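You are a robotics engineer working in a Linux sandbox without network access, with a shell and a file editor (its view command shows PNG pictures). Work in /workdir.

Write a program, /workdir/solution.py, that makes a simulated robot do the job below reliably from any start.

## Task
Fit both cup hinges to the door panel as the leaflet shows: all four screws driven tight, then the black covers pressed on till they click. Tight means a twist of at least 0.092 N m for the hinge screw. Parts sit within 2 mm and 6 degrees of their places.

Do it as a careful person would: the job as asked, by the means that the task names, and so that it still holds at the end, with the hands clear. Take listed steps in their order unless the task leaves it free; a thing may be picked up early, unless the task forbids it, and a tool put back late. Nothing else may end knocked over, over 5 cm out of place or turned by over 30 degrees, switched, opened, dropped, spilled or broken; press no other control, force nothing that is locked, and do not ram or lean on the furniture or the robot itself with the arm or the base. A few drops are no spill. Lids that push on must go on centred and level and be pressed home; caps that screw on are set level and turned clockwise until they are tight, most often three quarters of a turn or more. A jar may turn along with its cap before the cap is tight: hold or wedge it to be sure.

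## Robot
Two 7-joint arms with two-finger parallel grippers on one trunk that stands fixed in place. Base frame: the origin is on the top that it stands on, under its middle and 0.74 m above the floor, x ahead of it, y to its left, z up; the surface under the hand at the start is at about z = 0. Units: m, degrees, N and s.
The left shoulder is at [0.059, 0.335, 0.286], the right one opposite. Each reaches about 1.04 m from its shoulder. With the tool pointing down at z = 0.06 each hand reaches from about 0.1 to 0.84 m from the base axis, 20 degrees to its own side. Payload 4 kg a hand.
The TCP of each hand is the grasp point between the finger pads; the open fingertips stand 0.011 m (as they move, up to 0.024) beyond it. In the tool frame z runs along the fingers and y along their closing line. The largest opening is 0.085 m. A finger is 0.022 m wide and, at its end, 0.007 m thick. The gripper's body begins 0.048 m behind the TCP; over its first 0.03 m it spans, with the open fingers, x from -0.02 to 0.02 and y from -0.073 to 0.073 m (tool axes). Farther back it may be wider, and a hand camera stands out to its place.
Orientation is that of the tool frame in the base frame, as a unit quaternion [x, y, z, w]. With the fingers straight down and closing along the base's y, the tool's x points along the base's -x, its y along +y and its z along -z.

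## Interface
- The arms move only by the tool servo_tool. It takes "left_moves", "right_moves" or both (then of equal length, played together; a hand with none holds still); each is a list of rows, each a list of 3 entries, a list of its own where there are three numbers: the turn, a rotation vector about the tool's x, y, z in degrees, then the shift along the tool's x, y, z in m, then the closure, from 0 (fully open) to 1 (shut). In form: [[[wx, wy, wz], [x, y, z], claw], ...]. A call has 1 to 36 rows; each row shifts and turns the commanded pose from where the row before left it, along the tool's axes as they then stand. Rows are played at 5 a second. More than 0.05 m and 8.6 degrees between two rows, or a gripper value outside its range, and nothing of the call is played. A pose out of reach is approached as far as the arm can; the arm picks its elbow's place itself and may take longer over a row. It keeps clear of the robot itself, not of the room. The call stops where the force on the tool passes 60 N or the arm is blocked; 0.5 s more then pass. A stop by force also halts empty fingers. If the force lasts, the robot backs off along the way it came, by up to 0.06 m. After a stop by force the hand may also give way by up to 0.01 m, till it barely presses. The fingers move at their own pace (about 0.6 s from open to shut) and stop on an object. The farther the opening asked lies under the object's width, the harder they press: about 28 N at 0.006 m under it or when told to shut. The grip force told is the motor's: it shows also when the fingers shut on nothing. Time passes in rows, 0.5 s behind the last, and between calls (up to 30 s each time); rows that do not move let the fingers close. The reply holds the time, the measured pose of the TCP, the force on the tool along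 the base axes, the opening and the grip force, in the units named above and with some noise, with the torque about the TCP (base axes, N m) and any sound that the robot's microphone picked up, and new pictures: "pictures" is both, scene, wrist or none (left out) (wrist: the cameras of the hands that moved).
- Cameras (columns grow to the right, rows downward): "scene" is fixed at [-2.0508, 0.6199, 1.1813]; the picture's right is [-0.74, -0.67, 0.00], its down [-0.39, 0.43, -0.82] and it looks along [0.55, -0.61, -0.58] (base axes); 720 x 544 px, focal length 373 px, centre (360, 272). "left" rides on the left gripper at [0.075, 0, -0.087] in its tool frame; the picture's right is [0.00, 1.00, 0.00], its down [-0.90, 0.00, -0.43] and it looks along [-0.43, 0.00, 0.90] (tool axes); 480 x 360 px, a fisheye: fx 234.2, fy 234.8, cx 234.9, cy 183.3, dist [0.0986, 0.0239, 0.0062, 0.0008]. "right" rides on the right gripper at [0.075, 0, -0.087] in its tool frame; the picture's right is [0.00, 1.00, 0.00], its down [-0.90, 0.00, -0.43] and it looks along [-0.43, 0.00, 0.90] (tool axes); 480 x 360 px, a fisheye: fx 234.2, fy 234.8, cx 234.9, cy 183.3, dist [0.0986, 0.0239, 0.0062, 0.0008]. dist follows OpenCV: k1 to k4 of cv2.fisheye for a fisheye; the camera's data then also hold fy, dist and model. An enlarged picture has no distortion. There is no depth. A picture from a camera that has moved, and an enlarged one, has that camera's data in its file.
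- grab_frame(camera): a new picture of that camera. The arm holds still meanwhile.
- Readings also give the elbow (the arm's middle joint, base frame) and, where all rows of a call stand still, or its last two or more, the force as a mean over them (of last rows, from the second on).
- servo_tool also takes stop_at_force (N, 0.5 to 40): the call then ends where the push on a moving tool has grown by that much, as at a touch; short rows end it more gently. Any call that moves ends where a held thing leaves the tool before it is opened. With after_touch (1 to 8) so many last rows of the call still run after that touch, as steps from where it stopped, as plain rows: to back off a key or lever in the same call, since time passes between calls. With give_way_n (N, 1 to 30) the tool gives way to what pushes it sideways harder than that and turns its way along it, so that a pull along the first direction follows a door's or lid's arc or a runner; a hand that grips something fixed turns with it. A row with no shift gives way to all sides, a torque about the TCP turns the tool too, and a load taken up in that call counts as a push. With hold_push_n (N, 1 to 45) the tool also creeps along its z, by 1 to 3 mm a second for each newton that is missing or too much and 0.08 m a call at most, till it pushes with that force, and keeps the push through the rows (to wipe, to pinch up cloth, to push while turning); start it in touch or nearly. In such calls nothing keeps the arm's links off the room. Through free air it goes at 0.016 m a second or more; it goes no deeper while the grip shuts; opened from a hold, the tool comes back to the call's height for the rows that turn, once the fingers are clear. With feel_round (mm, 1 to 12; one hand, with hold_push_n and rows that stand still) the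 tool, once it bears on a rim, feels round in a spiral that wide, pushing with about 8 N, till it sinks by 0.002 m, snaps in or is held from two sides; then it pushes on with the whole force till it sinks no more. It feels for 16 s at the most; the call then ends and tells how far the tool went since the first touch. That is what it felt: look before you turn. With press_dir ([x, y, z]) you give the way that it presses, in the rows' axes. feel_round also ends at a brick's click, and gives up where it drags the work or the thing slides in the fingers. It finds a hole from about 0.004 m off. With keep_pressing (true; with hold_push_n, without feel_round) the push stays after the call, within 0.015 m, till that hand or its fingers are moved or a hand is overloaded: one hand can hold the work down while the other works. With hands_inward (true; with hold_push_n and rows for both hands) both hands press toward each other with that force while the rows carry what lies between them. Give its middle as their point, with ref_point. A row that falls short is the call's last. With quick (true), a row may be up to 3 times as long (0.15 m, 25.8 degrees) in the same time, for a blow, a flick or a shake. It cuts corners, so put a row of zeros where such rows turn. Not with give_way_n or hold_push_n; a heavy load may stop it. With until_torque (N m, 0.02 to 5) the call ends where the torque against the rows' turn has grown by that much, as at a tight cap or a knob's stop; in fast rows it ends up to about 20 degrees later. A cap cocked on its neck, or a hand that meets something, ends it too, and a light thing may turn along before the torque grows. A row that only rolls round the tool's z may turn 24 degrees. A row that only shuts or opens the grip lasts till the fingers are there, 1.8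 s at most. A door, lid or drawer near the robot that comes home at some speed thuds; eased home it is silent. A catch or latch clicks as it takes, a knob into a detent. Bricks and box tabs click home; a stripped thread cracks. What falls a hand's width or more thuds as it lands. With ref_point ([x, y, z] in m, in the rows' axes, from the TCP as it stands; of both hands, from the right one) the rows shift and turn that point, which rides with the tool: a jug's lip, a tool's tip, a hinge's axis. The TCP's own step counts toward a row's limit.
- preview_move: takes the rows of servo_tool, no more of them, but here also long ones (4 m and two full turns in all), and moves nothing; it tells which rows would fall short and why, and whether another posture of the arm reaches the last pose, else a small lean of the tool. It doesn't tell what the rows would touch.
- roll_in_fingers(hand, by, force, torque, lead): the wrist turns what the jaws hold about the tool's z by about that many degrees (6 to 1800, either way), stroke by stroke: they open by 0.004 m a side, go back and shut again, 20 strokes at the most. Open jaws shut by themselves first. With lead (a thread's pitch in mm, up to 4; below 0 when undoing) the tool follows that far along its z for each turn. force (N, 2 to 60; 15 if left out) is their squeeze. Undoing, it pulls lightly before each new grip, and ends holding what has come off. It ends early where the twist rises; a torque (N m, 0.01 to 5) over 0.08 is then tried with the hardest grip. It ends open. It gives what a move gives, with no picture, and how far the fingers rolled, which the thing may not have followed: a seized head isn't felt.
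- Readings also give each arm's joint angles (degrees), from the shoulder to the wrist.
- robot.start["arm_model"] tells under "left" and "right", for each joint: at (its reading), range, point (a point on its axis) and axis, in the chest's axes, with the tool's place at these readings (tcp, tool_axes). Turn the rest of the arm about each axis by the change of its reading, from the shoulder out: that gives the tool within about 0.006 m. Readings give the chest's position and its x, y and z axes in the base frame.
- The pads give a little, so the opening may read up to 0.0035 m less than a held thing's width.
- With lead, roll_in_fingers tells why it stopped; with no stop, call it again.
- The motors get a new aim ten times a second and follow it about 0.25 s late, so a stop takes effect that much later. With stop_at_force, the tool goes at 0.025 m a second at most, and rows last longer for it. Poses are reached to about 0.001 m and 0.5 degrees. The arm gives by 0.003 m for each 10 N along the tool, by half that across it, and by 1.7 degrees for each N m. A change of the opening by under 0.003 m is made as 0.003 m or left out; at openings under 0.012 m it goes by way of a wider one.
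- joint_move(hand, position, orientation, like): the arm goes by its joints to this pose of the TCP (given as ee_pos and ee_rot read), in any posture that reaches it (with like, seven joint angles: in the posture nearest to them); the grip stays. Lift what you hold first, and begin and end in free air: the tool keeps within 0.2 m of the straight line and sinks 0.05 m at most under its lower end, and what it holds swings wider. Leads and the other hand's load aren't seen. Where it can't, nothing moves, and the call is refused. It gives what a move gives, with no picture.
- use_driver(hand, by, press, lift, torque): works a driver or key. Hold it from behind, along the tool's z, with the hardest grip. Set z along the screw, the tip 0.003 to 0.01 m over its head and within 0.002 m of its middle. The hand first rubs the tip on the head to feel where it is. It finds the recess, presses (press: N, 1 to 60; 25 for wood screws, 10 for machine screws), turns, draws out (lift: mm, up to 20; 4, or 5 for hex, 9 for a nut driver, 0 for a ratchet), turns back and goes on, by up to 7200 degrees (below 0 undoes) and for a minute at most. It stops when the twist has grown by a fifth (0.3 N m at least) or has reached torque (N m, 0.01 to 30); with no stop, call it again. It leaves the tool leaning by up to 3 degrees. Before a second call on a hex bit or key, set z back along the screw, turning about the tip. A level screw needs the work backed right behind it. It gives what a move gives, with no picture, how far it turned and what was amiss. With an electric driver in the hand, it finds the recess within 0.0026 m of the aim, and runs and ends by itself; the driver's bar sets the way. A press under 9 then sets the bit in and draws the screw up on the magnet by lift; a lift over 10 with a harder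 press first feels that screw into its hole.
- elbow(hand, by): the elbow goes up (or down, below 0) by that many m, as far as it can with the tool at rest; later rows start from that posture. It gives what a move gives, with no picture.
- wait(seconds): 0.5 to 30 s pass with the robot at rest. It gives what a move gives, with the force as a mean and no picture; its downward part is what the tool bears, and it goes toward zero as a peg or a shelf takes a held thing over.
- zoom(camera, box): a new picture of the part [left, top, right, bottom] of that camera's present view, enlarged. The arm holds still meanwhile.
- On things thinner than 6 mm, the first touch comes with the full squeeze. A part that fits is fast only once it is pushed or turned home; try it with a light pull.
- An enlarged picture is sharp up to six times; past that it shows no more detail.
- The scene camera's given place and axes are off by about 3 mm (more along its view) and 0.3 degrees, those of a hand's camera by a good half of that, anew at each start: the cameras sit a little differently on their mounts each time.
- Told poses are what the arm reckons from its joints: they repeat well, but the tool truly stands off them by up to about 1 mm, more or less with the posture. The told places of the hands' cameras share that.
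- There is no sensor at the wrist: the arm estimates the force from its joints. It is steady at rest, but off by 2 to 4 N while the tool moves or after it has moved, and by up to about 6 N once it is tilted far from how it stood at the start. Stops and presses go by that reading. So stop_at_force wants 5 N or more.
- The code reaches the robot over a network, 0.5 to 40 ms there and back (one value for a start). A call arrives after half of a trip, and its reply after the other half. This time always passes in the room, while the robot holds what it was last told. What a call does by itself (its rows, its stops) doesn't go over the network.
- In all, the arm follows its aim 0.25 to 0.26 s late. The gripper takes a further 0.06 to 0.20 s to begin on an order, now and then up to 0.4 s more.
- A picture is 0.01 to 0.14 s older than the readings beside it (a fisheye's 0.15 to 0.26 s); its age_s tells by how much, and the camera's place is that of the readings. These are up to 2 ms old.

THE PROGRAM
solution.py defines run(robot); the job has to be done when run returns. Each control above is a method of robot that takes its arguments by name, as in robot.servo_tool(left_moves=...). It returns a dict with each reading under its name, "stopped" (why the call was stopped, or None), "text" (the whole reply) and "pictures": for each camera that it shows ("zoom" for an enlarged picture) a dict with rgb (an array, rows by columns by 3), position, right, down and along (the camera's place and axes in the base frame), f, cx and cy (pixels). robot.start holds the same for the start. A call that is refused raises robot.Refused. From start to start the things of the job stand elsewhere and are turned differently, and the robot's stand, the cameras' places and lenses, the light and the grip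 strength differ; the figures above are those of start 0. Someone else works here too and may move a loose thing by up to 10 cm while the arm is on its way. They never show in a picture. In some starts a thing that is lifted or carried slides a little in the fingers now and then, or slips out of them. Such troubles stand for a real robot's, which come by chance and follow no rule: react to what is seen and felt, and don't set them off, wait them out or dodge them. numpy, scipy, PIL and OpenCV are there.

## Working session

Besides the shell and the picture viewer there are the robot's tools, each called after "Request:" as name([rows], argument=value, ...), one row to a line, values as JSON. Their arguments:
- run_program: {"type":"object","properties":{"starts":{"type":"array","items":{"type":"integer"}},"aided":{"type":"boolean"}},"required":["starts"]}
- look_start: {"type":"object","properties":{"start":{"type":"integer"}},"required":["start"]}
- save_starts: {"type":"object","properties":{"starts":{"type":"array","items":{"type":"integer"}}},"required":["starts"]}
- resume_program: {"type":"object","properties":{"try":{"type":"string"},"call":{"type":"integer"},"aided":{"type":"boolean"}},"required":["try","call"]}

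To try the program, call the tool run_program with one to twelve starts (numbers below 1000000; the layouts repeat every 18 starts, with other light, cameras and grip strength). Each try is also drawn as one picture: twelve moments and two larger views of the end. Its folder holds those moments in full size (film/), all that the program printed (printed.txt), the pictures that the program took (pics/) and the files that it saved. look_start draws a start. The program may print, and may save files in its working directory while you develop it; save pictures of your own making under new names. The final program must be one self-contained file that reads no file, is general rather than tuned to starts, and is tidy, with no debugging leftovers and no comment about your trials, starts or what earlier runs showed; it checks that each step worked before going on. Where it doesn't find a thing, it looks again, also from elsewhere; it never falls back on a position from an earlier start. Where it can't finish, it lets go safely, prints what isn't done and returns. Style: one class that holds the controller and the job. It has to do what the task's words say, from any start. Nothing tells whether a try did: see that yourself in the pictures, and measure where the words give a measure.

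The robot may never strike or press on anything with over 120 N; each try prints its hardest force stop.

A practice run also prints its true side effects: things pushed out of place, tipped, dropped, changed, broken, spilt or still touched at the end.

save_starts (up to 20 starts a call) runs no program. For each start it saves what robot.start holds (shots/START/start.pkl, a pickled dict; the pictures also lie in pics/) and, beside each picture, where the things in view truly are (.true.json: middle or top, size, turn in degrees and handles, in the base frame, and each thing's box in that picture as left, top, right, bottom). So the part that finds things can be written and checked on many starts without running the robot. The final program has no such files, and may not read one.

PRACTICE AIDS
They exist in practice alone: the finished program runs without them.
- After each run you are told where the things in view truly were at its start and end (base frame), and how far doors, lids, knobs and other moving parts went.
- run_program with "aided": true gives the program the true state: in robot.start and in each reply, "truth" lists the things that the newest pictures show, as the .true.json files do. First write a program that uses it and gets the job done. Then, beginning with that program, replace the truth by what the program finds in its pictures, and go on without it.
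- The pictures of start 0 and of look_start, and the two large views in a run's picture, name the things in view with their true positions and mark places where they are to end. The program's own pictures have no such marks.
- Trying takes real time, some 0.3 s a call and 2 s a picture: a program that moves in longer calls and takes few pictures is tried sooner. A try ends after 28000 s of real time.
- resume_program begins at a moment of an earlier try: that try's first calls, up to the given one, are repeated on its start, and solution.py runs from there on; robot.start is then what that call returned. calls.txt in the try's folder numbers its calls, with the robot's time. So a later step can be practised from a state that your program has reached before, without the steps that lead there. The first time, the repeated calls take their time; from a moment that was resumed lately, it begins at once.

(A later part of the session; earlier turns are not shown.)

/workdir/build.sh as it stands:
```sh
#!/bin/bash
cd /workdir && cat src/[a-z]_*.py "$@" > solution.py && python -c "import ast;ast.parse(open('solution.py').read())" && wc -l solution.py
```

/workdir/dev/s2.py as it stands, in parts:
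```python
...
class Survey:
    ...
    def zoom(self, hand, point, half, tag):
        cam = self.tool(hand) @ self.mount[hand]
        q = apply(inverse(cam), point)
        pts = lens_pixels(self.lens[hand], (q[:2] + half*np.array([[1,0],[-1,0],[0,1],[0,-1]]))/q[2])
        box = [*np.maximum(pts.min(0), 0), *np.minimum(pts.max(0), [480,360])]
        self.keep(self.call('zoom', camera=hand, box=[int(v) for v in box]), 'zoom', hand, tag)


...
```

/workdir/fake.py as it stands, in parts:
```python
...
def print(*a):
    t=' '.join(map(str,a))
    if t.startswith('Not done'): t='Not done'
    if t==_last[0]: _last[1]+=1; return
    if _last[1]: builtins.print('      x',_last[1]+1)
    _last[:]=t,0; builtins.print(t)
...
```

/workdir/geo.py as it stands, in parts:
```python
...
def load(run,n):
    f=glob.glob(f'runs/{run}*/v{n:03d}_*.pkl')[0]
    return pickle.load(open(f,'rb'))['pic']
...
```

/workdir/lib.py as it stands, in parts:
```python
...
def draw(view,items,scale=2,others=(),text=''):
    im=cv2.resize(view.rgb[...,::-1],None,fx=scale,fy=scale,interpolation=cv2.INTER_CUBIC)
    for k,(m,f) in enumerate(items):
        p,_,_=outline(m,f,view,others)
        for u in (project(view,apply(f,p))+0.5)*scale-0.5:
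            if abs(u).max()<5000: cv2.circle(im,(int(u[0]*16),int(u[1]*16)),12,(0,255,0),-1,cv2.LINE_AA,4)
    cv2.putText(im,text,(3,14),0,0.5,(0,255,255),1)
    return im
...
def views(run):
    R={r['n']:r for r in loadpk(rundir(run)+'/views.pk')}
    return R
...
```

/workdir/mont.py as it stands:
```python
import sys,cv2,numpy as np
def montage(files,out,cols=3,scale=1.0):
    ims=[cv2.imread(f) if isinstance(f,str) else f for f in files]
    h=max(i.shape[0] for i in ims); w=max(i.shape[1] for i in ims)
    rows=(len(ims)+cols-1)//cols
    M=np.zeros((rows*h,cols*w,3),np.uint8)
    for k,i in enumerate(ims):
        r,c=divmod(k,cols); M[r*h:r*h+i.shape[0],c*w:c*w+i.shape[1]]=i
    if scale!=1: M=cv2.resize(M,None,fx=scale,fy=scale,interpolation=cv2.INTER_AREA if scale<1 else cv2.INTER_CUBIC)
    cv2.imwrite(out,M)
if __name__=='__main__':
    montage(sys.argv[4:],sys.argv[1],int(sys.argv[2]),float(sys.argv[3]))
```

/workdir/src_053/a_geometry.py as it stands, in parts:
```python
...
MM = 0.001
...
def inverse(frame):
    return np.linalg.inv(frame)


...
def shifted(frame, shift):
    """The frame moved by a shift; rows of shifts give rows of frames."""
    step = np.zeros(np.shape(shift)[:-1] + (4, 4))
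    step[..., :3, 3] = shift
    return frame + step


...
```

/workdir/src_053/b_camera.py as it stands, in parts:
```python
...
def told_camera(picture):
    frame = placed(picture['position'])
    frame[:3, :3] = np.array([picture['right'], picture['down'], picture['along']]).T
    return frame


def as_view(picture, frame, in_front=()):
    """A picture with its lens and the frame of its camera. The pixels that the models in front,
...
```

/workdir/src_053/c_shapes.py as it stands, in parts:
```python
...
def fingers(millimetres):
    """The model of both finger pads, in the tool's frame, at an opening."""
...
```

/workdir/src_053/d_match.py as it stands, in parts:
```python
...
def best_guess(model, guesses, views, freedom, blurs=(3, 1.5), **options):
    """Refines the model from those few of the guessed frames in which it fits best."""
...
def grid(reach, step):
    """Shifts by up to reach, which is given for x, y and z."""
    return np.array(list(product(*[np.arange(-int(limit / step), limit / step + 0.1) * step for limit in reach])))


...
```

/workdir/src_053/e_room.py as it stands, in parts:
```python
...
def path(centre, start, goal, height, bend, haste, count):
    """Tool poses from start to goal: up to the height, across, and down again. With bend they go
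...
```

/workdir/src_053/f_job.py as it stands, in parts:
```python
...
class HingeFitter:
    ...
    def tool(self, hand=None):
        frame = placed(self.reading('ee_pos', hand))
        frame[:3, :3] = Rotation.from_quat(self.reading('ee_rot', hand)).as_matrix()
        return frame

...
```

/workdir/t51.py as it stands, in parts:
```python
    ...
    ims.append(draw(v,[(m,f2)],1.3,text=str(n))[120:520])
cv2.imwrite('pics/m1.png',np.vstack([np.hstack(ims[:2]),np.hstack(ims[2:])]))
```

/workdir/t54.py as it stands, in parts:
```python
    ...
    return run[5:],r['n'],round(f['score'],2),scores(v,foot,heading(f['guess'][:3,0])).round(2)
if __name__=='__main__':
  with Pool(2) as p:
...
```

Request:
run_program(starts=[195,192,190], aided=true)

```text
start 195: the program ran to its end; ended at 1126 s after 653 calls; force stops 0; side effects: none; picture: runs/054_start195/film.png
truly, at the start (base frame, m): laminated door panel middle [0.335, 0.107, 0.009], turned -86.0 degrees; cup hinge middle [0.505, -0.15, 0.038], turned 161.0 degrees; cup hinge middle [0.24, -0.099, 0.038], turned 1.0 degrees; hinge screw middle [0.19, 0.337, 0.003], turned -23.0 degrees; hinge screw middle [0.187, -0.116, 0.003], turned 95.0 degrees; hinge screw middle [0.115, -0.079, 0.003], turned 162.0 degrees; hinge screw middle [0.113, -0.112, 0.003], turned 68.0 degrees; hinge cover middle [0.073, 0.068, 0.005], turned -107.0 degrees; hinge cover middle [0.141, -0.018, 0.005], turned -1.0 degrees; plywood drawer bottom middle [0.422, -0.32, 0.084], turned -90.0 degrees; electric cross screwdriver middle [0.38, 0.332, 0.159], turned 0.0 degrees; long divider middle [0.389, -0.32, 0.032], turned -90.0 degrees; long divider middle [0.353, -0.32, 0.032], turned -90.0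 degrees; way bar (green end pushed in: it drives in; red: o middle [0.38, 0.327, 0.108], slid to 0.005 (shut -0.005, open 0.005); short divider middle [0.317, -0.32, 0.032], turned -90.0 degrees; door hinges leaflet middle [0.576, 0.11, 0.133], turned -89.0 degrees
truly, at the end (base frame, m): laminated door panel middle [0.335, 0.108, 0.009], turned -86.0 degrees; cup hinge middle [0.419, 0.029, 0.044], turned -86.0 degrees; cup hinge middle [0.406, 0.198, 0.044], turned -86.0 degrees; hinge screw middle [0.395, 0.22, 0.015], turned 128.0 degrees; hinge screw middle [0.398, 0.175, 0.015], turned 164.0 degrees; hinge cover middle [0.397, 0.198, 0.023], turned -86.0 degrees; hinge cover middle [0.41, 0.028, 0.023], turned -86.0 degrees; oak drawer front middle [0.189, -0.565, 0.031], turned -90.0 degrees; left drawer side middle [0.331, -0.73, 0.031], turned -92.0 degrees; cross screwdriver middle [0.3, 0.413, 0.015], turned 0.0 degrees; dovetailed drawer leaflet middle [0.589, -0.64, 0.133], turned -90.0 degrees; plywood drawer bottom middle [0.422, -0.32, 0.084], turned -90.0 degrees; short divider middle [0.245, -0.32, 0.032], turned -90.0 degrees; short divider middle [0.281, -0.32, 0.032], turned -90.0 degrees; short divider middle [0.317, -0.32, 0.032], turned -90.0 degrees; tool block middle [0.377, 0.333, 0.035], turned 0.0 degrees
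truly, parts that move: way bar (green end pushed in: it drives in; red: o slides from -5 (shut) to 5 (open) mm: 5 at the start, 5 to 5 on the way, 5 at the end; electric cross screwdriver shaft turns from 0 (shut) to 360 (open) degrees: -0 at the start, -7472.8 to -0 on the way, -7472.8 at the end
Trying to set the left screw of the left hinge: the screw did not go in.
sim 1126.0 real 1295 calls [653, 124]

start 192: the program ran to its end; ended at 1048 s after 592 calls; force stops 0; side effects: none; picture: runs/054_start192/film.png
truly, at the start (base frame, m): laminated door panel middle [0.344, 0.069, 0.009], turned -91.0 degrees; cup hinge middle [0.478, -0.229, 0.038], turned 0.0 degrees; cup hinge middle [0.316, -0.223, 0.038], turned 77.0 degrees; hinge screw middle [0.282, -0.132, 0.004], turned 156.0 degrees; hinge screw middle [0.096, 0.116, 0.003], turned 41.0 degrees; hinge screw middle [0.232, -0.233, 0.003], turned 47.0 degrees; hinge screw middle [0.162, -0.123, 0.003], turned -87.0 degrees; hinge cover middle [0.213, -0.162, 0.005], turned 88.0 degrees; hinge cover middle [0.409, -0.159, 0.005], turned 148.0 degrees; electric cross screwdriver middle [0.43, 0.282, 0.159], turned 0.0 degrees; way bar (green end pushed in: it drives in; red: o middle [0.43, 0.277, 0.108], slid to 0.005 (shut -0.005, open 0.005); plywood drawer bottom middle [0.472, -0.37, 0.084], turned -90.0 degrees; door hinges leaflet middle [0.613, 0.068, 0.133], turned -86.0 degrees; electric cross screwdriver shaft middle [0.43, 0.283, 0.055], turned to -0.0 degrees (shut 0.0, open 360.0); long divider middle [0.439, -0.37, 0.032], turned -90.0 degrees; long divider middle [0.403, -0.37, 0.032], turned -90.0 degrees
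truly, at the end (base frame, m): laminated door panel middle [0.344, 0.068, 0.009], turned -92.0 degrees; cup hinge middle [0.425, 0.15, 0.044], turned -91.0 degrees; cup hinge middle [0.419, -0.02, 0.044], turned -92.0 degrees; hinge screw middle [0.414, 0.128, 0.015], turned -174.0 degrees; hinge screw middle [0.416, 0.173, 0.015], turned 124.0 degrees; hinge cover middle [0.41, -0.02, 0.023], turned 88.0 degrees; hinge cover middle [0.415, 0.15, 0.023], turned 88.0 degrees; oak drawer front middle [0.239, -0.615, 0.031], turned -90.0 degrees; left drawer side middle [0.381, -0.78, 0.031], turned -92.0 degrees; short divider middle [0.295, -0.37, 0.032], turned -90.0 degrees; short divider middle [0.331, -0.37, 0.032], turned -90.0 degrees; short divider middle [0.367, -0.37, 0.032], turned -90.0 degrees; electric cross screwdriver middle [0.432, 0.285, 0.159], turned 0.0 degrees; plywood drawer bottom middle [0.472, -0.37, 0.084], turned -90.0 degrees; long divider middle [0.403, -0.37, 0.032], turned -90.0 degrees; cross screwdriver middle [0.35, 0.363, 0.015], turned 0.0 degrees
truly, parts that move: way bar (green end pushed in: it drives in; red: o slides from -5 (shut) to 5 (open) mm: 5 at the start, 5 to 5 on the way, 5 at the end; electric cross screwdriver shaft turns from 0 (shut) to 360 (open) degrees: -0 at the start, -7859.7 to -0 on the way, -7859.7 at the end
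Trying to set the left screw of the right hinge: the screw slipped out of the fingers.
sim 1047.7 real 1200 calls [592, 126]

start 190: the program ran to its end; ended at 1148 s after 679 calls; force stops 0; side effects: none; picture: runs/054_start190/film.png
truly, at the start (base frame, m): laminated door panel middle [0.386, 0.063, 0.009], turned -84.0 degrees; cup hinge middle [0.4, -0.194, 0.038], turned -17.0 degrees; cup hinge middle [0.556, -0.211, 0.038], turned 119.0 degrees; hinge screw middle [0.293, -0.193, 0.003], turned -23.0 degrees; hinge screw middle [0.129, 0.133, 0.003], turned -103.0 degrees; hinge screw middle [0.203, -0.168, 0.003], turned 28.0 degrees; hinge screw middle [0.15, -0.045, 0.003], turned 135.0 degrees; hinge cover middle [0.218, -0.055, 0.005], turned -157.0 degrees; hinge cover middle [0.278, -0.18, 0.005], turned -113.0 degrees; electric cross screwdriver middle [0.43, 0.282, 0.159], turned 0.0 degrees; plywood drawer bottom middle [0.472, -0.37, 0.084], turned -90.0 degrees; way bar (green end pushed in: it drives in; red: o middle [0.43, 0.277, 0.108], slid to 0.005 (shut -0.005, open 0.005); long divider middle [0.439, -0.37, 0.032], turned -90.0 degrees; long divider middle [0.403, -0.37, 0.032], turned -90.0 degrees; electric cross screwdriver shaft middle [0.43, 0.283, 0.055], turned to -0.0 degrees (shut 0.0, open 360.0); short divider middle [0.367, -0.37, 0.032], turned -90.0 degrees
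truly, at the end (base frame, m): laminated door panel middle [0.385, 0.062, 0.009], turned -84.0 degrees; cup hinge middle [0.471, -0.015, 0.044], turned -83.0 degrees; cup hinge middle [0.453, 0.154, 0.044], turned -84.0 degrees; hinge screw middle [0.442, 0.176, 0.015], turned 73.0 degrees; hinge screw middle [0.446, 0.131, 0.015], turned 134.0 degrees; hinge screw middle [0.459, 0.007, 0.015], turned 166.0 degrees; hinge cover middle [0.462, -0.016, 0.023], turned 97.0 degrees; hinge cover middle [0.444, 0.153, 0.023], turned -84.0 degrees; oak drawer front middle [0.239, -0.615, 0.031], turned -90.0 degrees; left drawer side middle [0.381, -0.78, 0.031], turned -92.0 degrees; short divider middle [0.295, -0.37, 0.032], turned -90.0 degrees; short divider middle [0.331, -0.37, 0.032], turned -90.0 degrees; short divider middle [0.367, -0.37, 0.032], turned -90.0 degrees; plywood drawer bottom middle [0.472, -0.37, 0.084], turned -90.0 degrees; electric cross screwdriver middle [0.431, 0.281, 0.159], turned 0.0 degrees; long divider middle [0.403, -0.37, 0.032], turned -90.0 degrees
truly, parts that move: way bar (green end pushed in: it drives in; red: o slides from -5 (shut) to 5 (open) mm: 5 at the start, 5 to 5 on the way, 5 at the end; electric cross screwdriver shaft turns from 0 (shut) to 360 (open) degrees: -0 at the start, -7530.2 to 0.1 on the way, -7530.2 at the end
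Trying to fit the right hinge: the hinge did not go in.
Trying to fit the left hinge: the hinge did not go in.
Trying to set the right screw of the left hinge: the screw did not go in.
sim 1148.3 real 1300 calls [679, 130]
```

```bash
cd /workdir && cp old/solution_053.py solution.py; ls runs/053_start195/pics | grep png | tr '\n' ' ' | cut -c1-2600; echo; cat runs/053_start195/pics/*009*.json | head -c 900; echo; grep -h "mount\|fit v[1-4] " runs/054_start195/log.txt | cut -c1-150; cat src/b_camera.py
```

```text
000_left.png 000_right.png 000_scene.png 012_zoom.png 013_zoom.png 017_zoom.png 018_zoom.png 022_left.png 026_left.png 030_left.png 031_zoom.png 032_zoom.png 033_zoom.png 034_zoom.png 035_zoom.png 038_left.png 039_zoom.png 040_zoom.png 041_zoom.png 042_zoom.png 043_zoom.png 048_left.png 049_zoom.png 050_zoom.png 051_zoom.png 052_zoom.png 053_zoom.png 057_left.png 058_zoom.png 059_zoom.png 060_zoom.png 061_zoom.png 062_zoom.png 067_left.png 074_zoom.png 087_zoom.png 088_zoom.png 089_zoom.png 1007_zoom.png 100_zoom.png 101_zoom.png 102_zoom.png 1030_zoom.png 1040_zoom.png 1041_zoom.png 1042_zoom.png 1085_zoom.png 1103_zoom.png 1113_zoom.png 1114_zoom.png 1115_zoom.png 112_zoom.png 119_zoom.png 128_zoom.png 129_zoom.png 130_zoom.png 138_zoom.png 139_zoom.png 141_zoom.png 151_zoom.png 157_zoom.png 162_zoom.png 182_zoom.png 192_zoom.png 203_zoom.png 204_zoom.png 205_zoom.png 227_zoom.png 228_zoom.png 229_zoom.png 248_zoom.png 249_zoom.png 250_zoom.png 284_zoom.png 285_zoom.png 286_zoom.png 287_zoom.png 292_zoom.png 298_zoom.png 309_zoom.png 310_zoom.png 311_zoom.png 337_zoom.png 338_zoom.png 339_zoom.png 340_zoom.png 346_zoom.png 358_zoom.png 368_zoom.png 369_zoom.png 370_zoom.png 385_zoom.png 386_zoom.png 387_zoom.png 392_zoom.png 397_zoom.png 417_zoom.png 423_zoom.png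 444_zoom.png 445_zoom.png 446_zoom.png 458_zoom.png 459_zoom.png 460_zoom.png 468_zoom.png 473_zoom.png 493_zoom.png 502_zoom.png 522_zoom.png 523_zoom.png 524_zoom.png 536_zoom.png 537_zoom.png 538_zoom.png 559_zoom.png 560_zoom.png 561_zoom.png 595_zoom.png 596_zoom.png 597_zoom.png 598_zoom.png 604_zoom.png 614_zoom.png 629_zoom.png 630_zoom.png 631_zoom.png 650_zoom.png 651_zoom.png 652_zoom.png 657_zoom.png 668_left.png 669_zoom.png 670_zoom.png 671_zoom.png 672_zoom.png 673_zoom.png 677_zoom.png 685_zoom.png 707_zoom.png 711_zoom.png 723_zoom.png 724_zoom.png 725_zoom.png 745_zoom.png 746_zoom.png 747_zoom.png 757_zoom.png 758_zoom.png 759_zoom.png 770_zoom.png 780_zoom.png 781_zoom.png 782_zoom.png 783_zoom.png 784_zoom.png 806_zoom.png 807_zoom.png 812_zoom.png 813_zoom.png 814_zoom.png 815_zoom.png 816_zoom.png 835_zoom.png 836_zoom.png 841_zoom.png 842_zoom.png 843_zoom.png 844_zoom.png 845_zoom.png 856_zoom.png 857_zoom.png 862_zoom.png 863_zoom.png 864_zoom.png 865_zoom.png 866_zoom.png 887_zoom.png 888_zoom.png 893_zoom.png 894_zoom.png 895_zoom.png 911_zoom.png 929_zoom.png 945_left.png 946_zoom.png 947_zoom.png 948_zoom.png 949_zoom.png 950_zoom.png 954_zoom.png 964_zoom.png 982_zoom.png 


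  18.0 c10      fit v2 best_guess joined (262.9 -629.5 345.4|-54.9 0.1 -179.9) 0.38 from 
  18.0 c10      mount (74.9 -0.5 -91.3|90.0 0.1 -25.5)
  26.5 c14      fit v4 best_guess joined (266.1 629.0 353.3|54.8 0.2 -179.9) 0.27 from 
  26.5 c14      mount (75.5 -0.9 -84.1|90.1 0.1 -25.5)

# ---------------------------------------------------------------- pictures

def lens_pixels(lens, slopes):
    """Pixels at which a camera shows the directions (x / z, y / z)."""
    if lens.dist is not None:
        radius = np.maximum(np.linalg.norm(slopes, axis=-1, keepdims=True), 1e-9)
        angle = np.arctan(radius)
        slopes = slopes * angle * np.polyval([*lens.dist[::-1], 1], angle ** 2) / radius
    return slopes * lens.focus + lens.centre


def project(view, points):
    local = (points - view.frame[:3, 3]) @ view.frame[:3, :3]
    return lens_pixels(view, local[..., :2] / np.maximum(local[..., 2:], 1e-4))


def told_camera(picture):
    frame = placed(picture['position'])
    frame[:3, :3] = np.array([picture['right'], picture['down'], picture['along']]).T
    return frame


def as_view(picture, frame, in_front=()):
    """A picture with its lens and the frame of its camera. The pixels that the models in front,
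    given as (model, frame), take up are marked as blind."""
    view = Item(rgb=np.ascontiguousarray(picture['rgb'], np.uint8), frame=frame,
                focus=np.array([picture['f'], picture.get('fy', picture['f'])]),
                centre=np.array([picture['cx'], picture['cy']]), dist=picture.get('dist'), fields={})
    view.blind = np.zeros(view.rgb.shape[:2], np.uint8)
    for model, place in in_front:
        for corners in model.corners:
            pixels = np.clip(project(view, apply(place, corners)), -2e4, 2e4)
            cv2.fillConvexPoly(view.blind, cv2.convexHull(pixels.astype(np.int32)), 1)
    view.blind = cv2.dilate(view.blind, np.ones((11, 11), np.uint8))
    return viewcat: 'runs/053_start195/pics/*009*.json': No such file or directory
```

```bash
cd /workdir && cat runs/053_start195/pics/012_zoom.json; echo; cat > t61.py <<'E'
from lib import *
def pic(run,n):
    f=glob.glob(f'runs/{run}/pics/{n:03d}_*.png')[0]; d=json.load(open(f[:-3]+'json')); d['rgb']=cv2.imread(f)[...,::-1]; return d
def grid_of(run,ns,cols,scale=1):
    ims=[]
    for n in ns:
        im=cv2.resize(pic(run,n)['rgb'][...,::-1],(int(480*scale),int(480*scale))); cv2.putText(im,str(n),(3,14),0,0.5,(0,255,255),1); ims.append(im)
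    while len(ims)%cols: ims.append(ims[0]*0)
    cv2.imwrite('pics/m1.png',np.vstack([np.hstack(ims[k:k+cols]) for k in range(0,len(ims),cols)]))
if __name__=='__main__': grid_of(sys.argv[1],[int(a) for a in sys.argv[4:]],int(sys.argv[2]),float(sys.argv[3]))
E
python t61.py 053_start195 4 0.9 12 13 17 18 203 204 205 227 228 229 248 249 250 284 285 286
```

```text
{"position": [0.3062, -0.6917, 0.4375], "right": [-0.8181, -0.5751, -0.0021], "down": [-0.5191, 0.7369, 0.433], "along": [-0.2474, 0.3553, -0.9014], "f": 1141.8, "cx": 766.4, "cy": -42.3, "age_s": 0.235}
```

View /workdir/pics/m1.png

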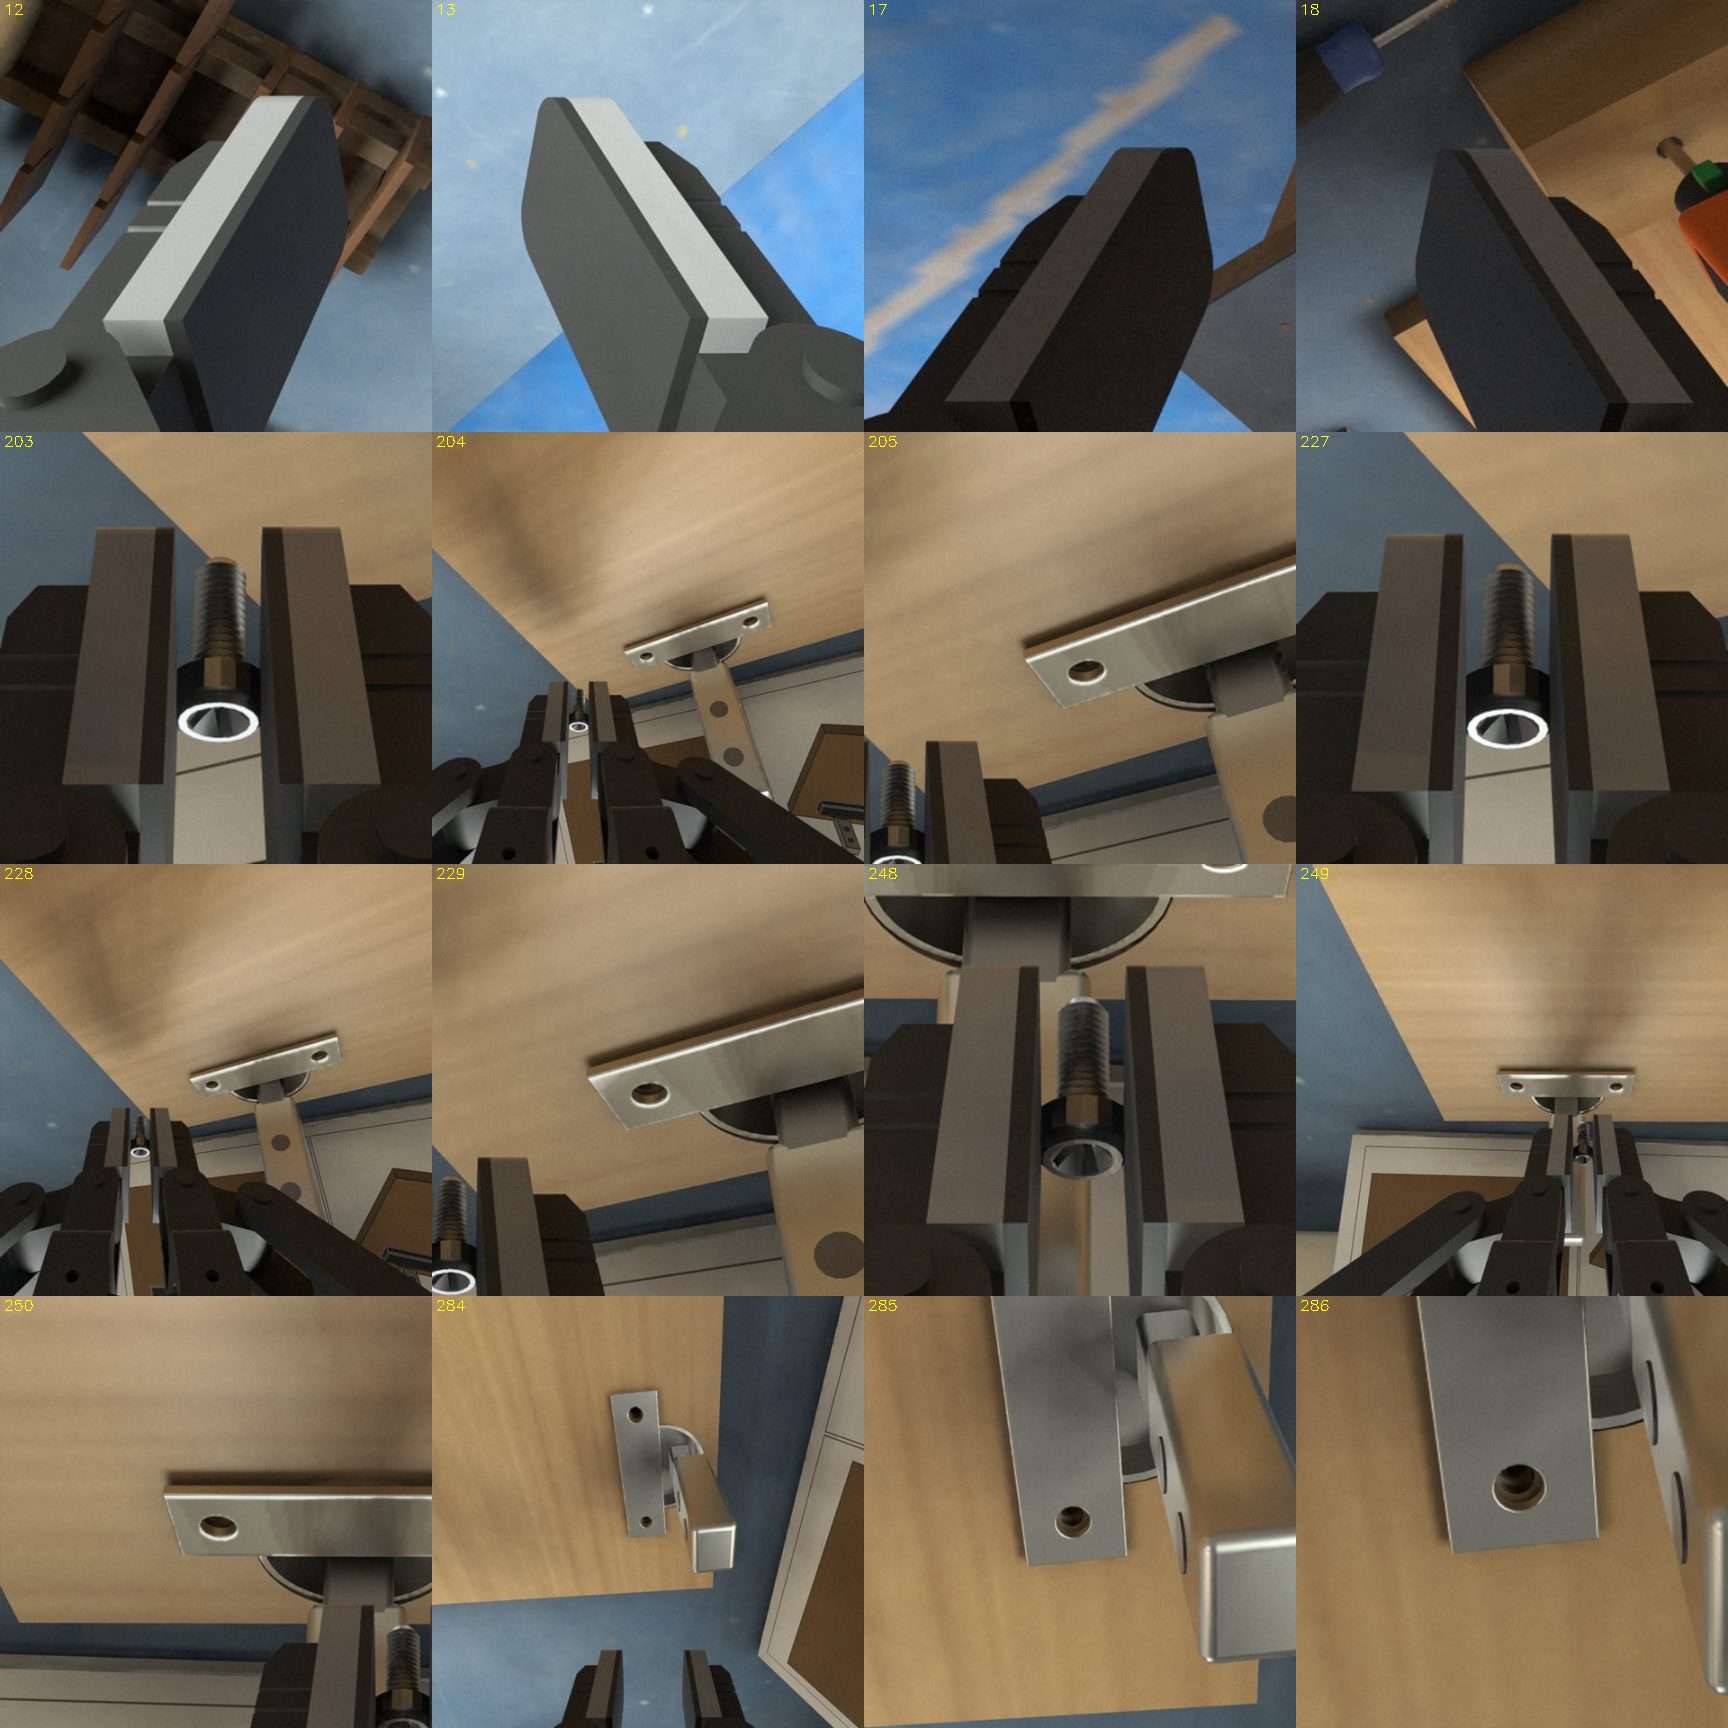

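```bash
cd /workdir && cat > t62.py <<'E'
from t61 import *
R=views('054_start195'); r=R[3]; M=inverse(r['tool'])@r['cam']
def calib(run,ns,show=None):
    ps=[pic(run,n) for n in ns]; vs=[as_view(p,told_camera(p)) for p in ps]; tool=vs[0].frame@inverse(M); model=fingers(85.1)
    shifts = (grid((8, 8, 8), 1) * [1, 0.7, 1.4] * MM) @ tool[:3, :3].T
    frame,score=best_guess(model, shifted(tool, shifts), vs, 'xyz', (5, 2, 1), axes=tool)
    return (inverse(frame)@vs[0].frame)[:3,3]*1000,score,[draw(v,[(model,frame)],1.5) for v in vs]
if __name__=='__main__':
    ims=[]
    for run in ('053_start195','054_start195'):
        ns=sorted(int(os.path.basename(f).split('_')[0]) for f in glob.glob(f'runs/{run}/pics/*zoom.png'))[:4]
        for k in (0,2):
            m,s,im=calib(run,ns[k:k+2]); print(run,ns[k:k+2],m,s)
            if k: ims.append(np.hstack(im))
    cv2.imwrite('pics/m1.png',np.vstack(ims))
E
python t62.py; grep -h "fit v[24] " runs/0{41,43,44,50}_*/log.txt | awk '{print $(NF-1)}' | sort -n | tr '\n' ' '
```

```text
053_start195 [12, 13] [ 74.7738  -0.4012 -91.0837] 0.37956347401770013
053_start195 [17, 18] [ 75.351  -0.897 -83.922] 0.24978498522836215
054_start195 [11, 12] [ 74.7433  -0.4343 -91.027 ] 0.38977227276519616
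054_start195 [16, 17] [ 75.354   -0.8885 -83.809 ] 0.2556568381908862
0.25 0.25 0.26 0.26 0.26 0.26 0.27 0.27 0.27 0.28 0.28 0.28 0.28 0.29 0.30 0.30 0.30 0.30 0.30 0.30 0.30 0.31 0.31 0.31 0.31 0.31 0.31 0.31 0.31 0.32 0.32 0.32 0.32 0.32 0.32 0.32 0.32 0.32 0.32 0.32 0.32 0.32 0.32 0.32 0.33 0.33 0.33 0.33 0.33 0.33 0.33 0.33 0.34 0.34 0.34 0.34 0.34 0.34 0.34 0.34 0.34 0.34 0.34 0.34 0.35 0.35 0.35 0.35 0.35 0.35 0.35 0.35 0.35 0.36 0.36 0.36 0.36 0.36 0.36 0.36 0.37 0.37 0.37 0.37 0.37 0.37 0.37 0.37 0.37 0.38 0.38 0.38 0.39 0.39 0.39 0.39 
```

View /workdir/pics/m1.png

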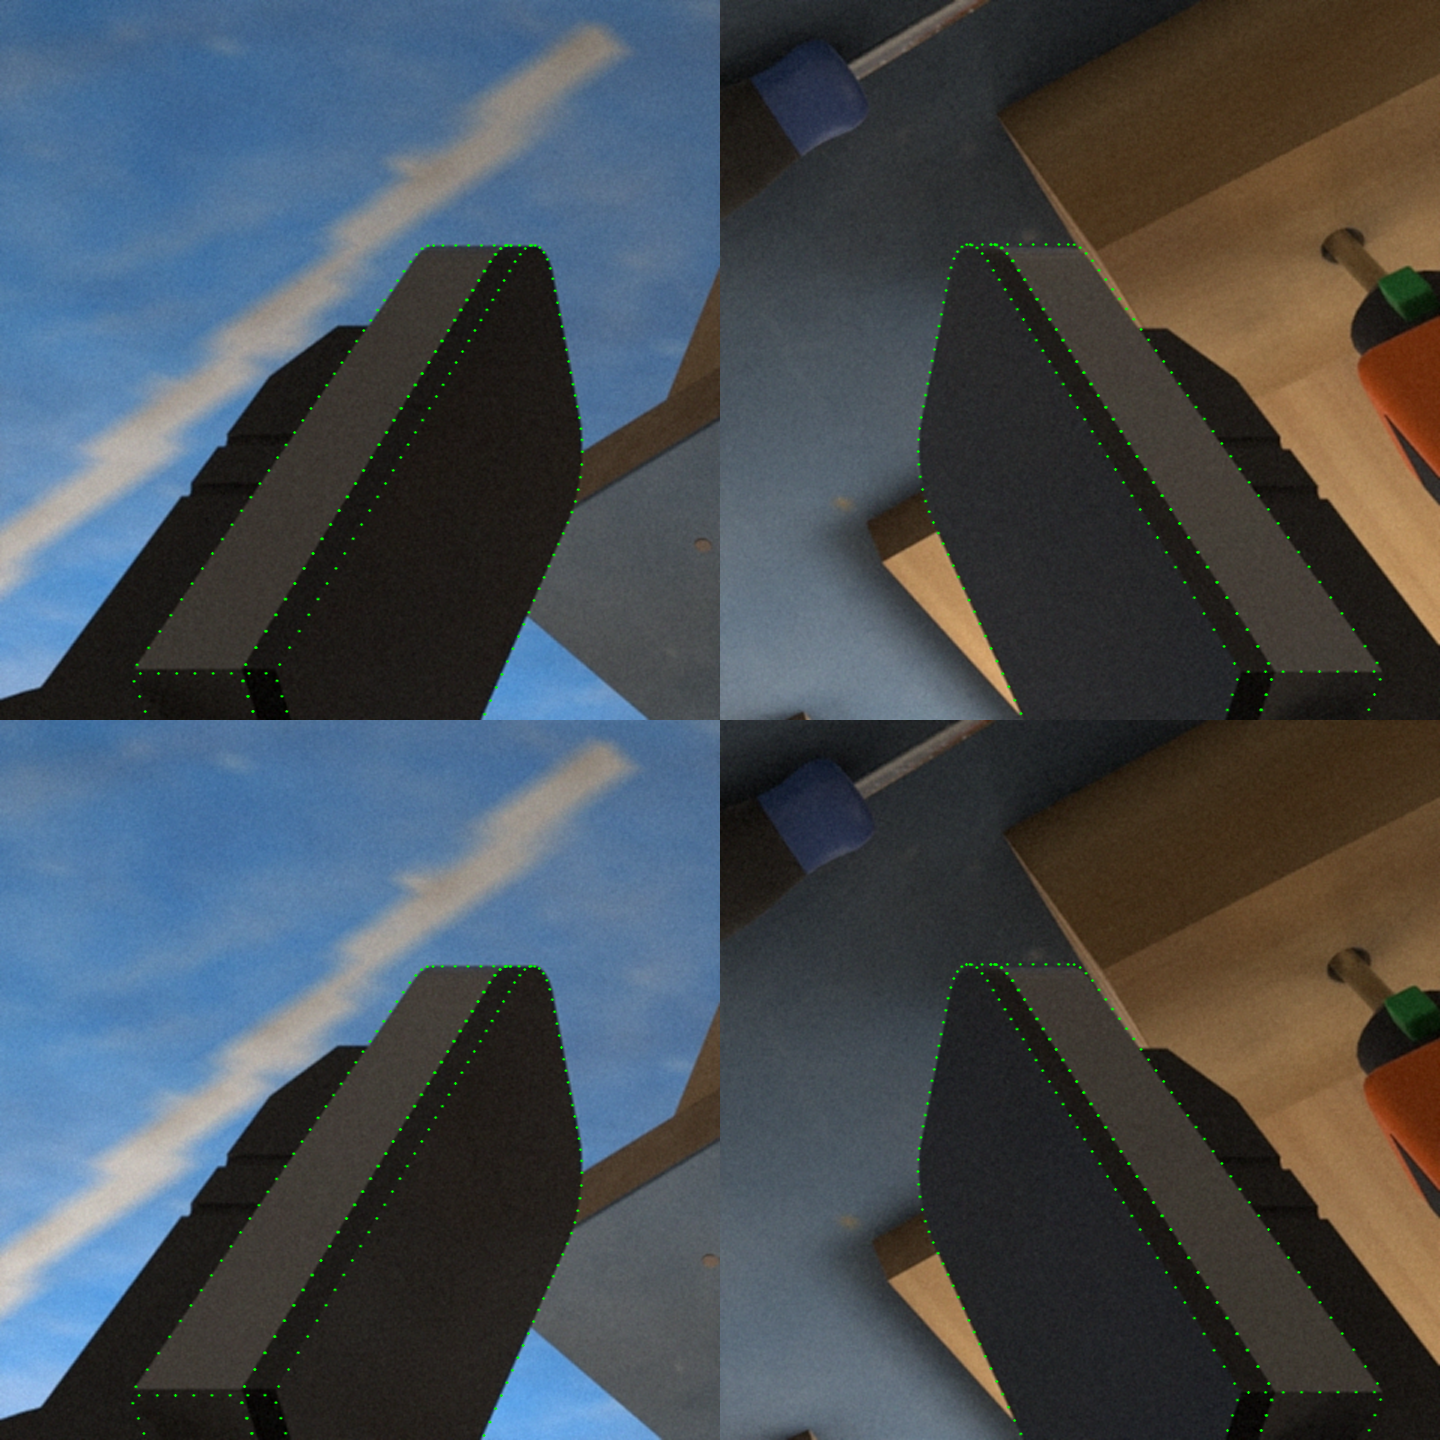

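```bash
cd /workdir && ls runs/053_start192/pics | grep png | sed 's/_zoom.png//; s/.png//' | sort -n | tr '\n' ' '
```

```text
000_left 000_right 000_scene 009 010 014 015 019_left 023_left 026_left 027 028 029 030 031 035_left 036 037 038 039 040 043_left 044 045 046 047 048 052_left 053 054 055 056 057 066_right 074 084 085 087 099 107 119 120 121 131 137 143 156 157 158 179 180 181 191 197 224 235 247 248 249 269 270 271 281 287 307 317 338 339 340 360 361 362 367 374 387_right 388 389 390 391 392 397 403 425 430 441 442 443 459 463 464 468_right 472 473 474 478_right 491 492 493 494 500_left 501 502 503 504 505 512 523 550 556 567 568 569 574_right 580 581 582 583 593_left 594 595 596 597 598 606 613_right 614 615 616 617 618 623 629 648 655 669 670 671 688 689 690 699 709 710 711 712 713 727 728 733 734 735 736 737 753 754 759 760 761 762 763 774 775 780 781 782 783 784 798 799 804 805 806 819 830 831 832 867 878 879 880 
```

```bash
cd /workdir && python t61.py 053_start192 5 0.8 441 442 443 459 463 464 472 473 474 491 492 493 494 505 512 567 568 569 580 581 582 583 669 670 671
```

```text
(no output)
```

View /workdir/pics/m1.png

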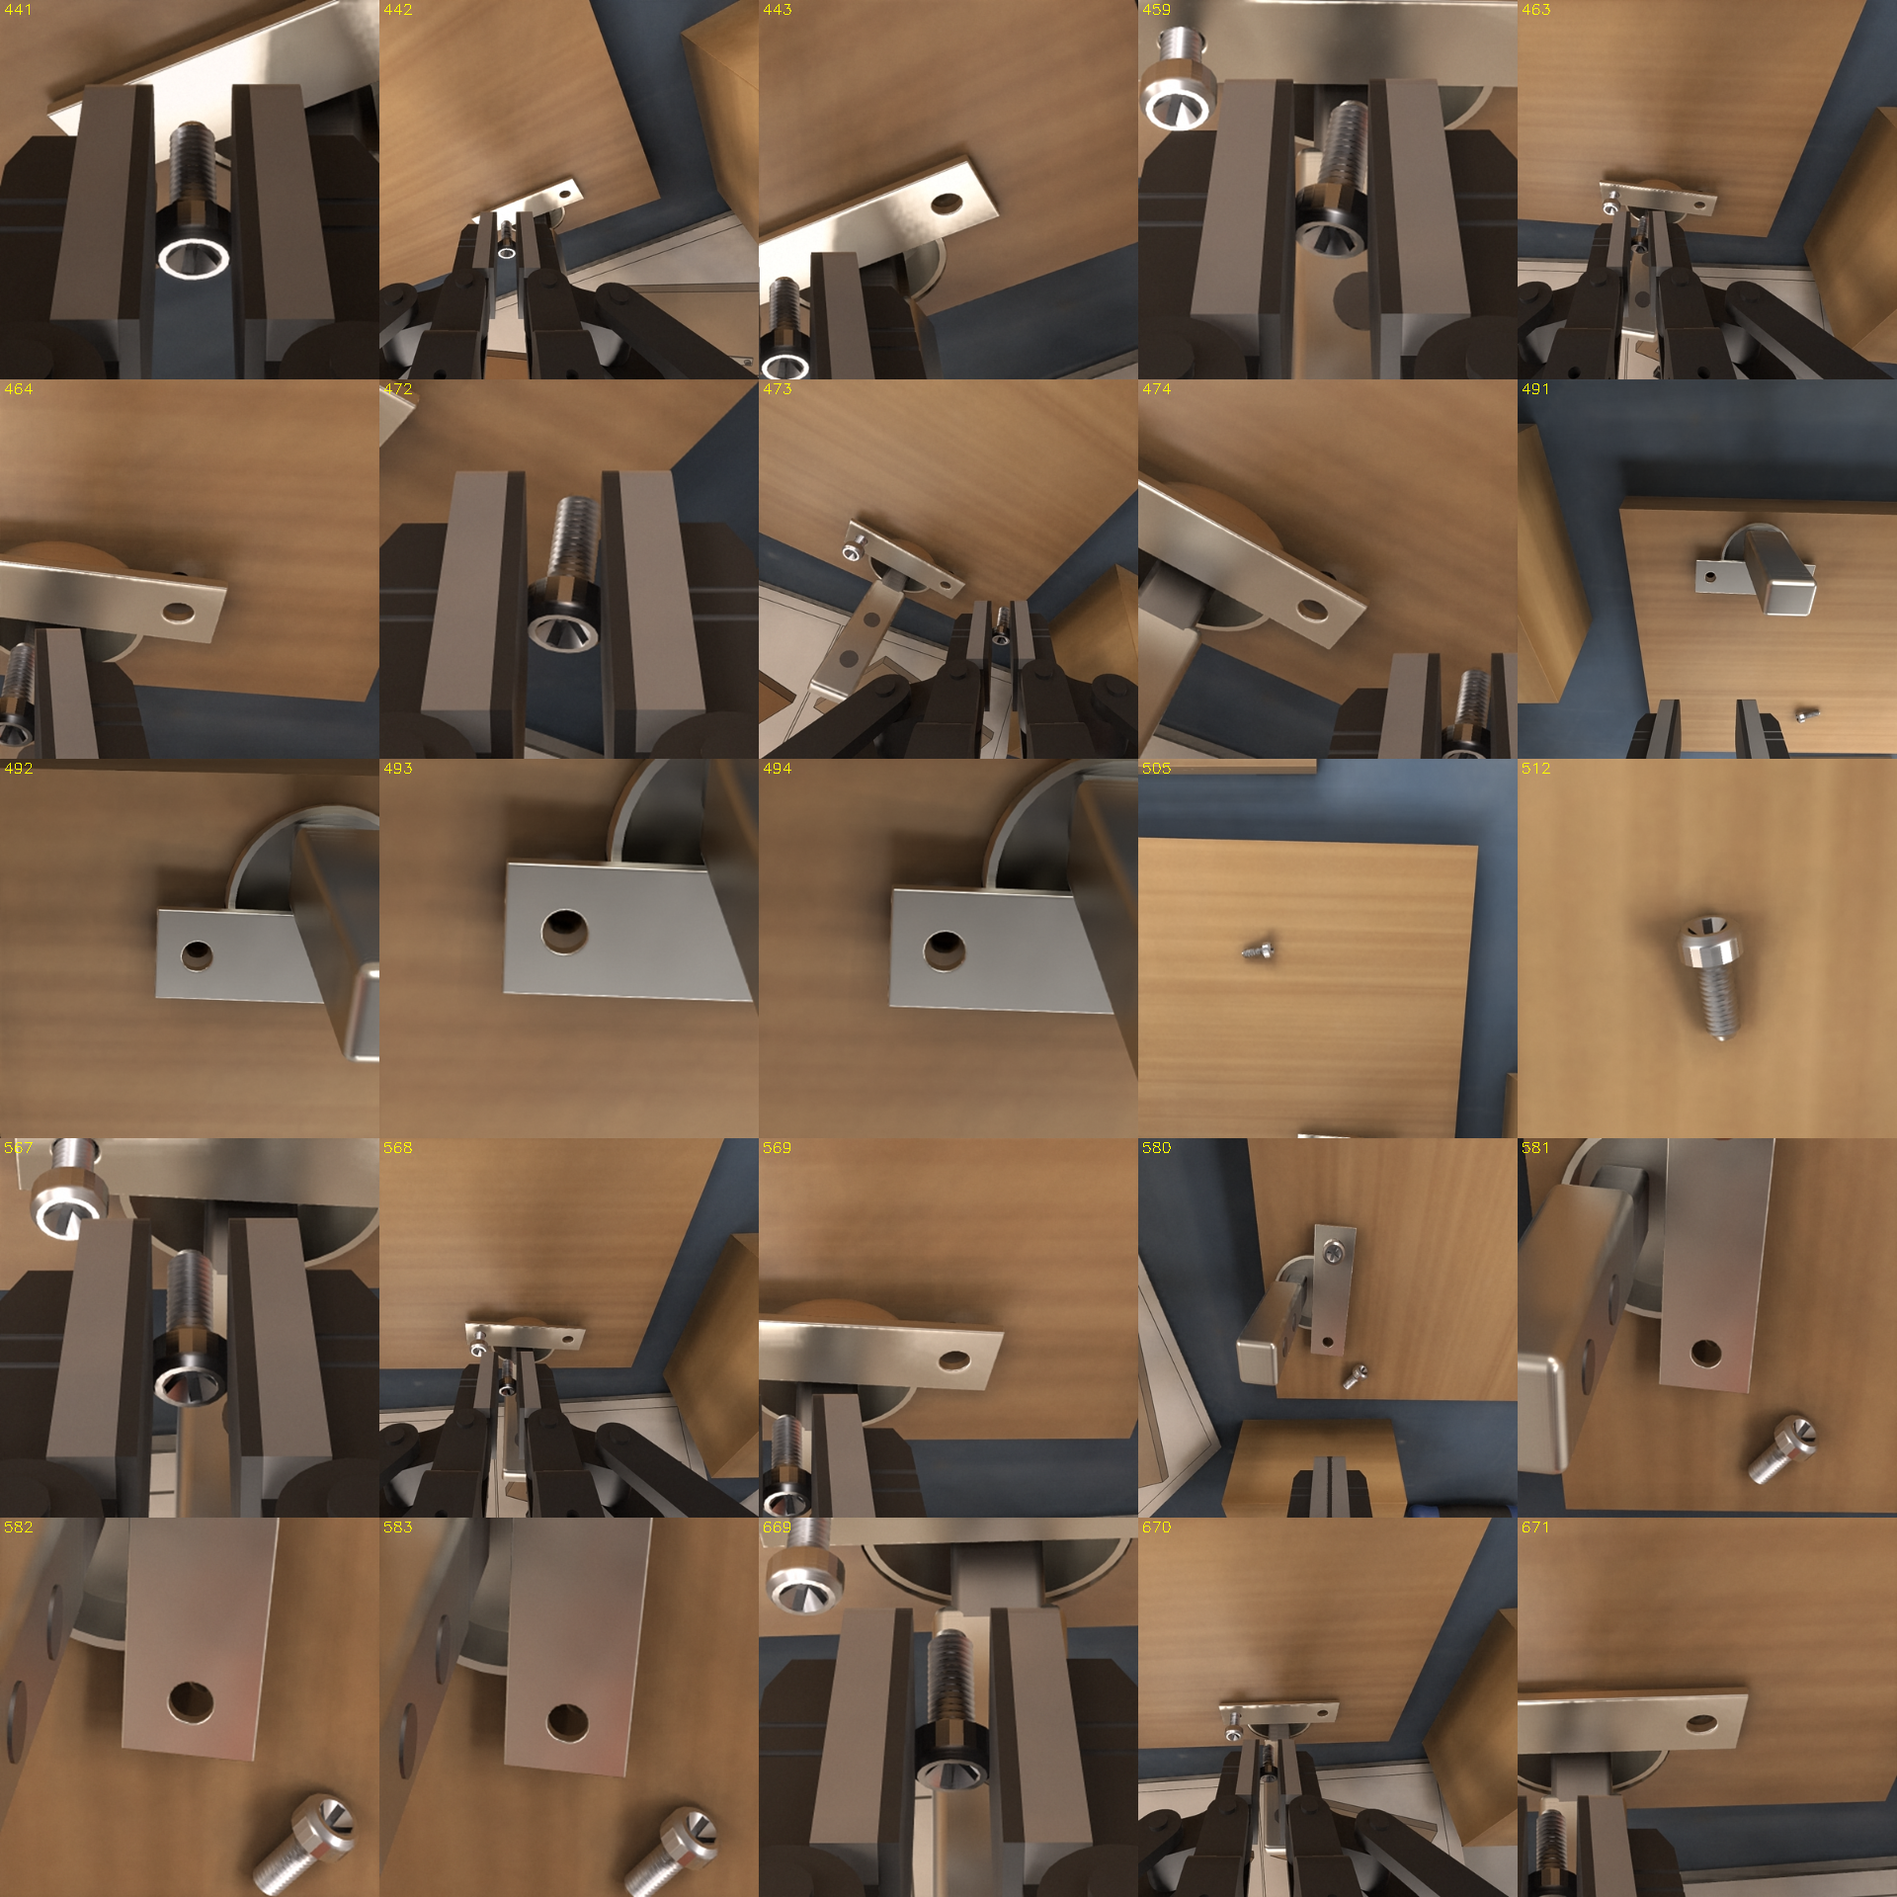

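```bash
cd /workdir
./build.sh dev/log.py
```

```text
1999 solution.py
```

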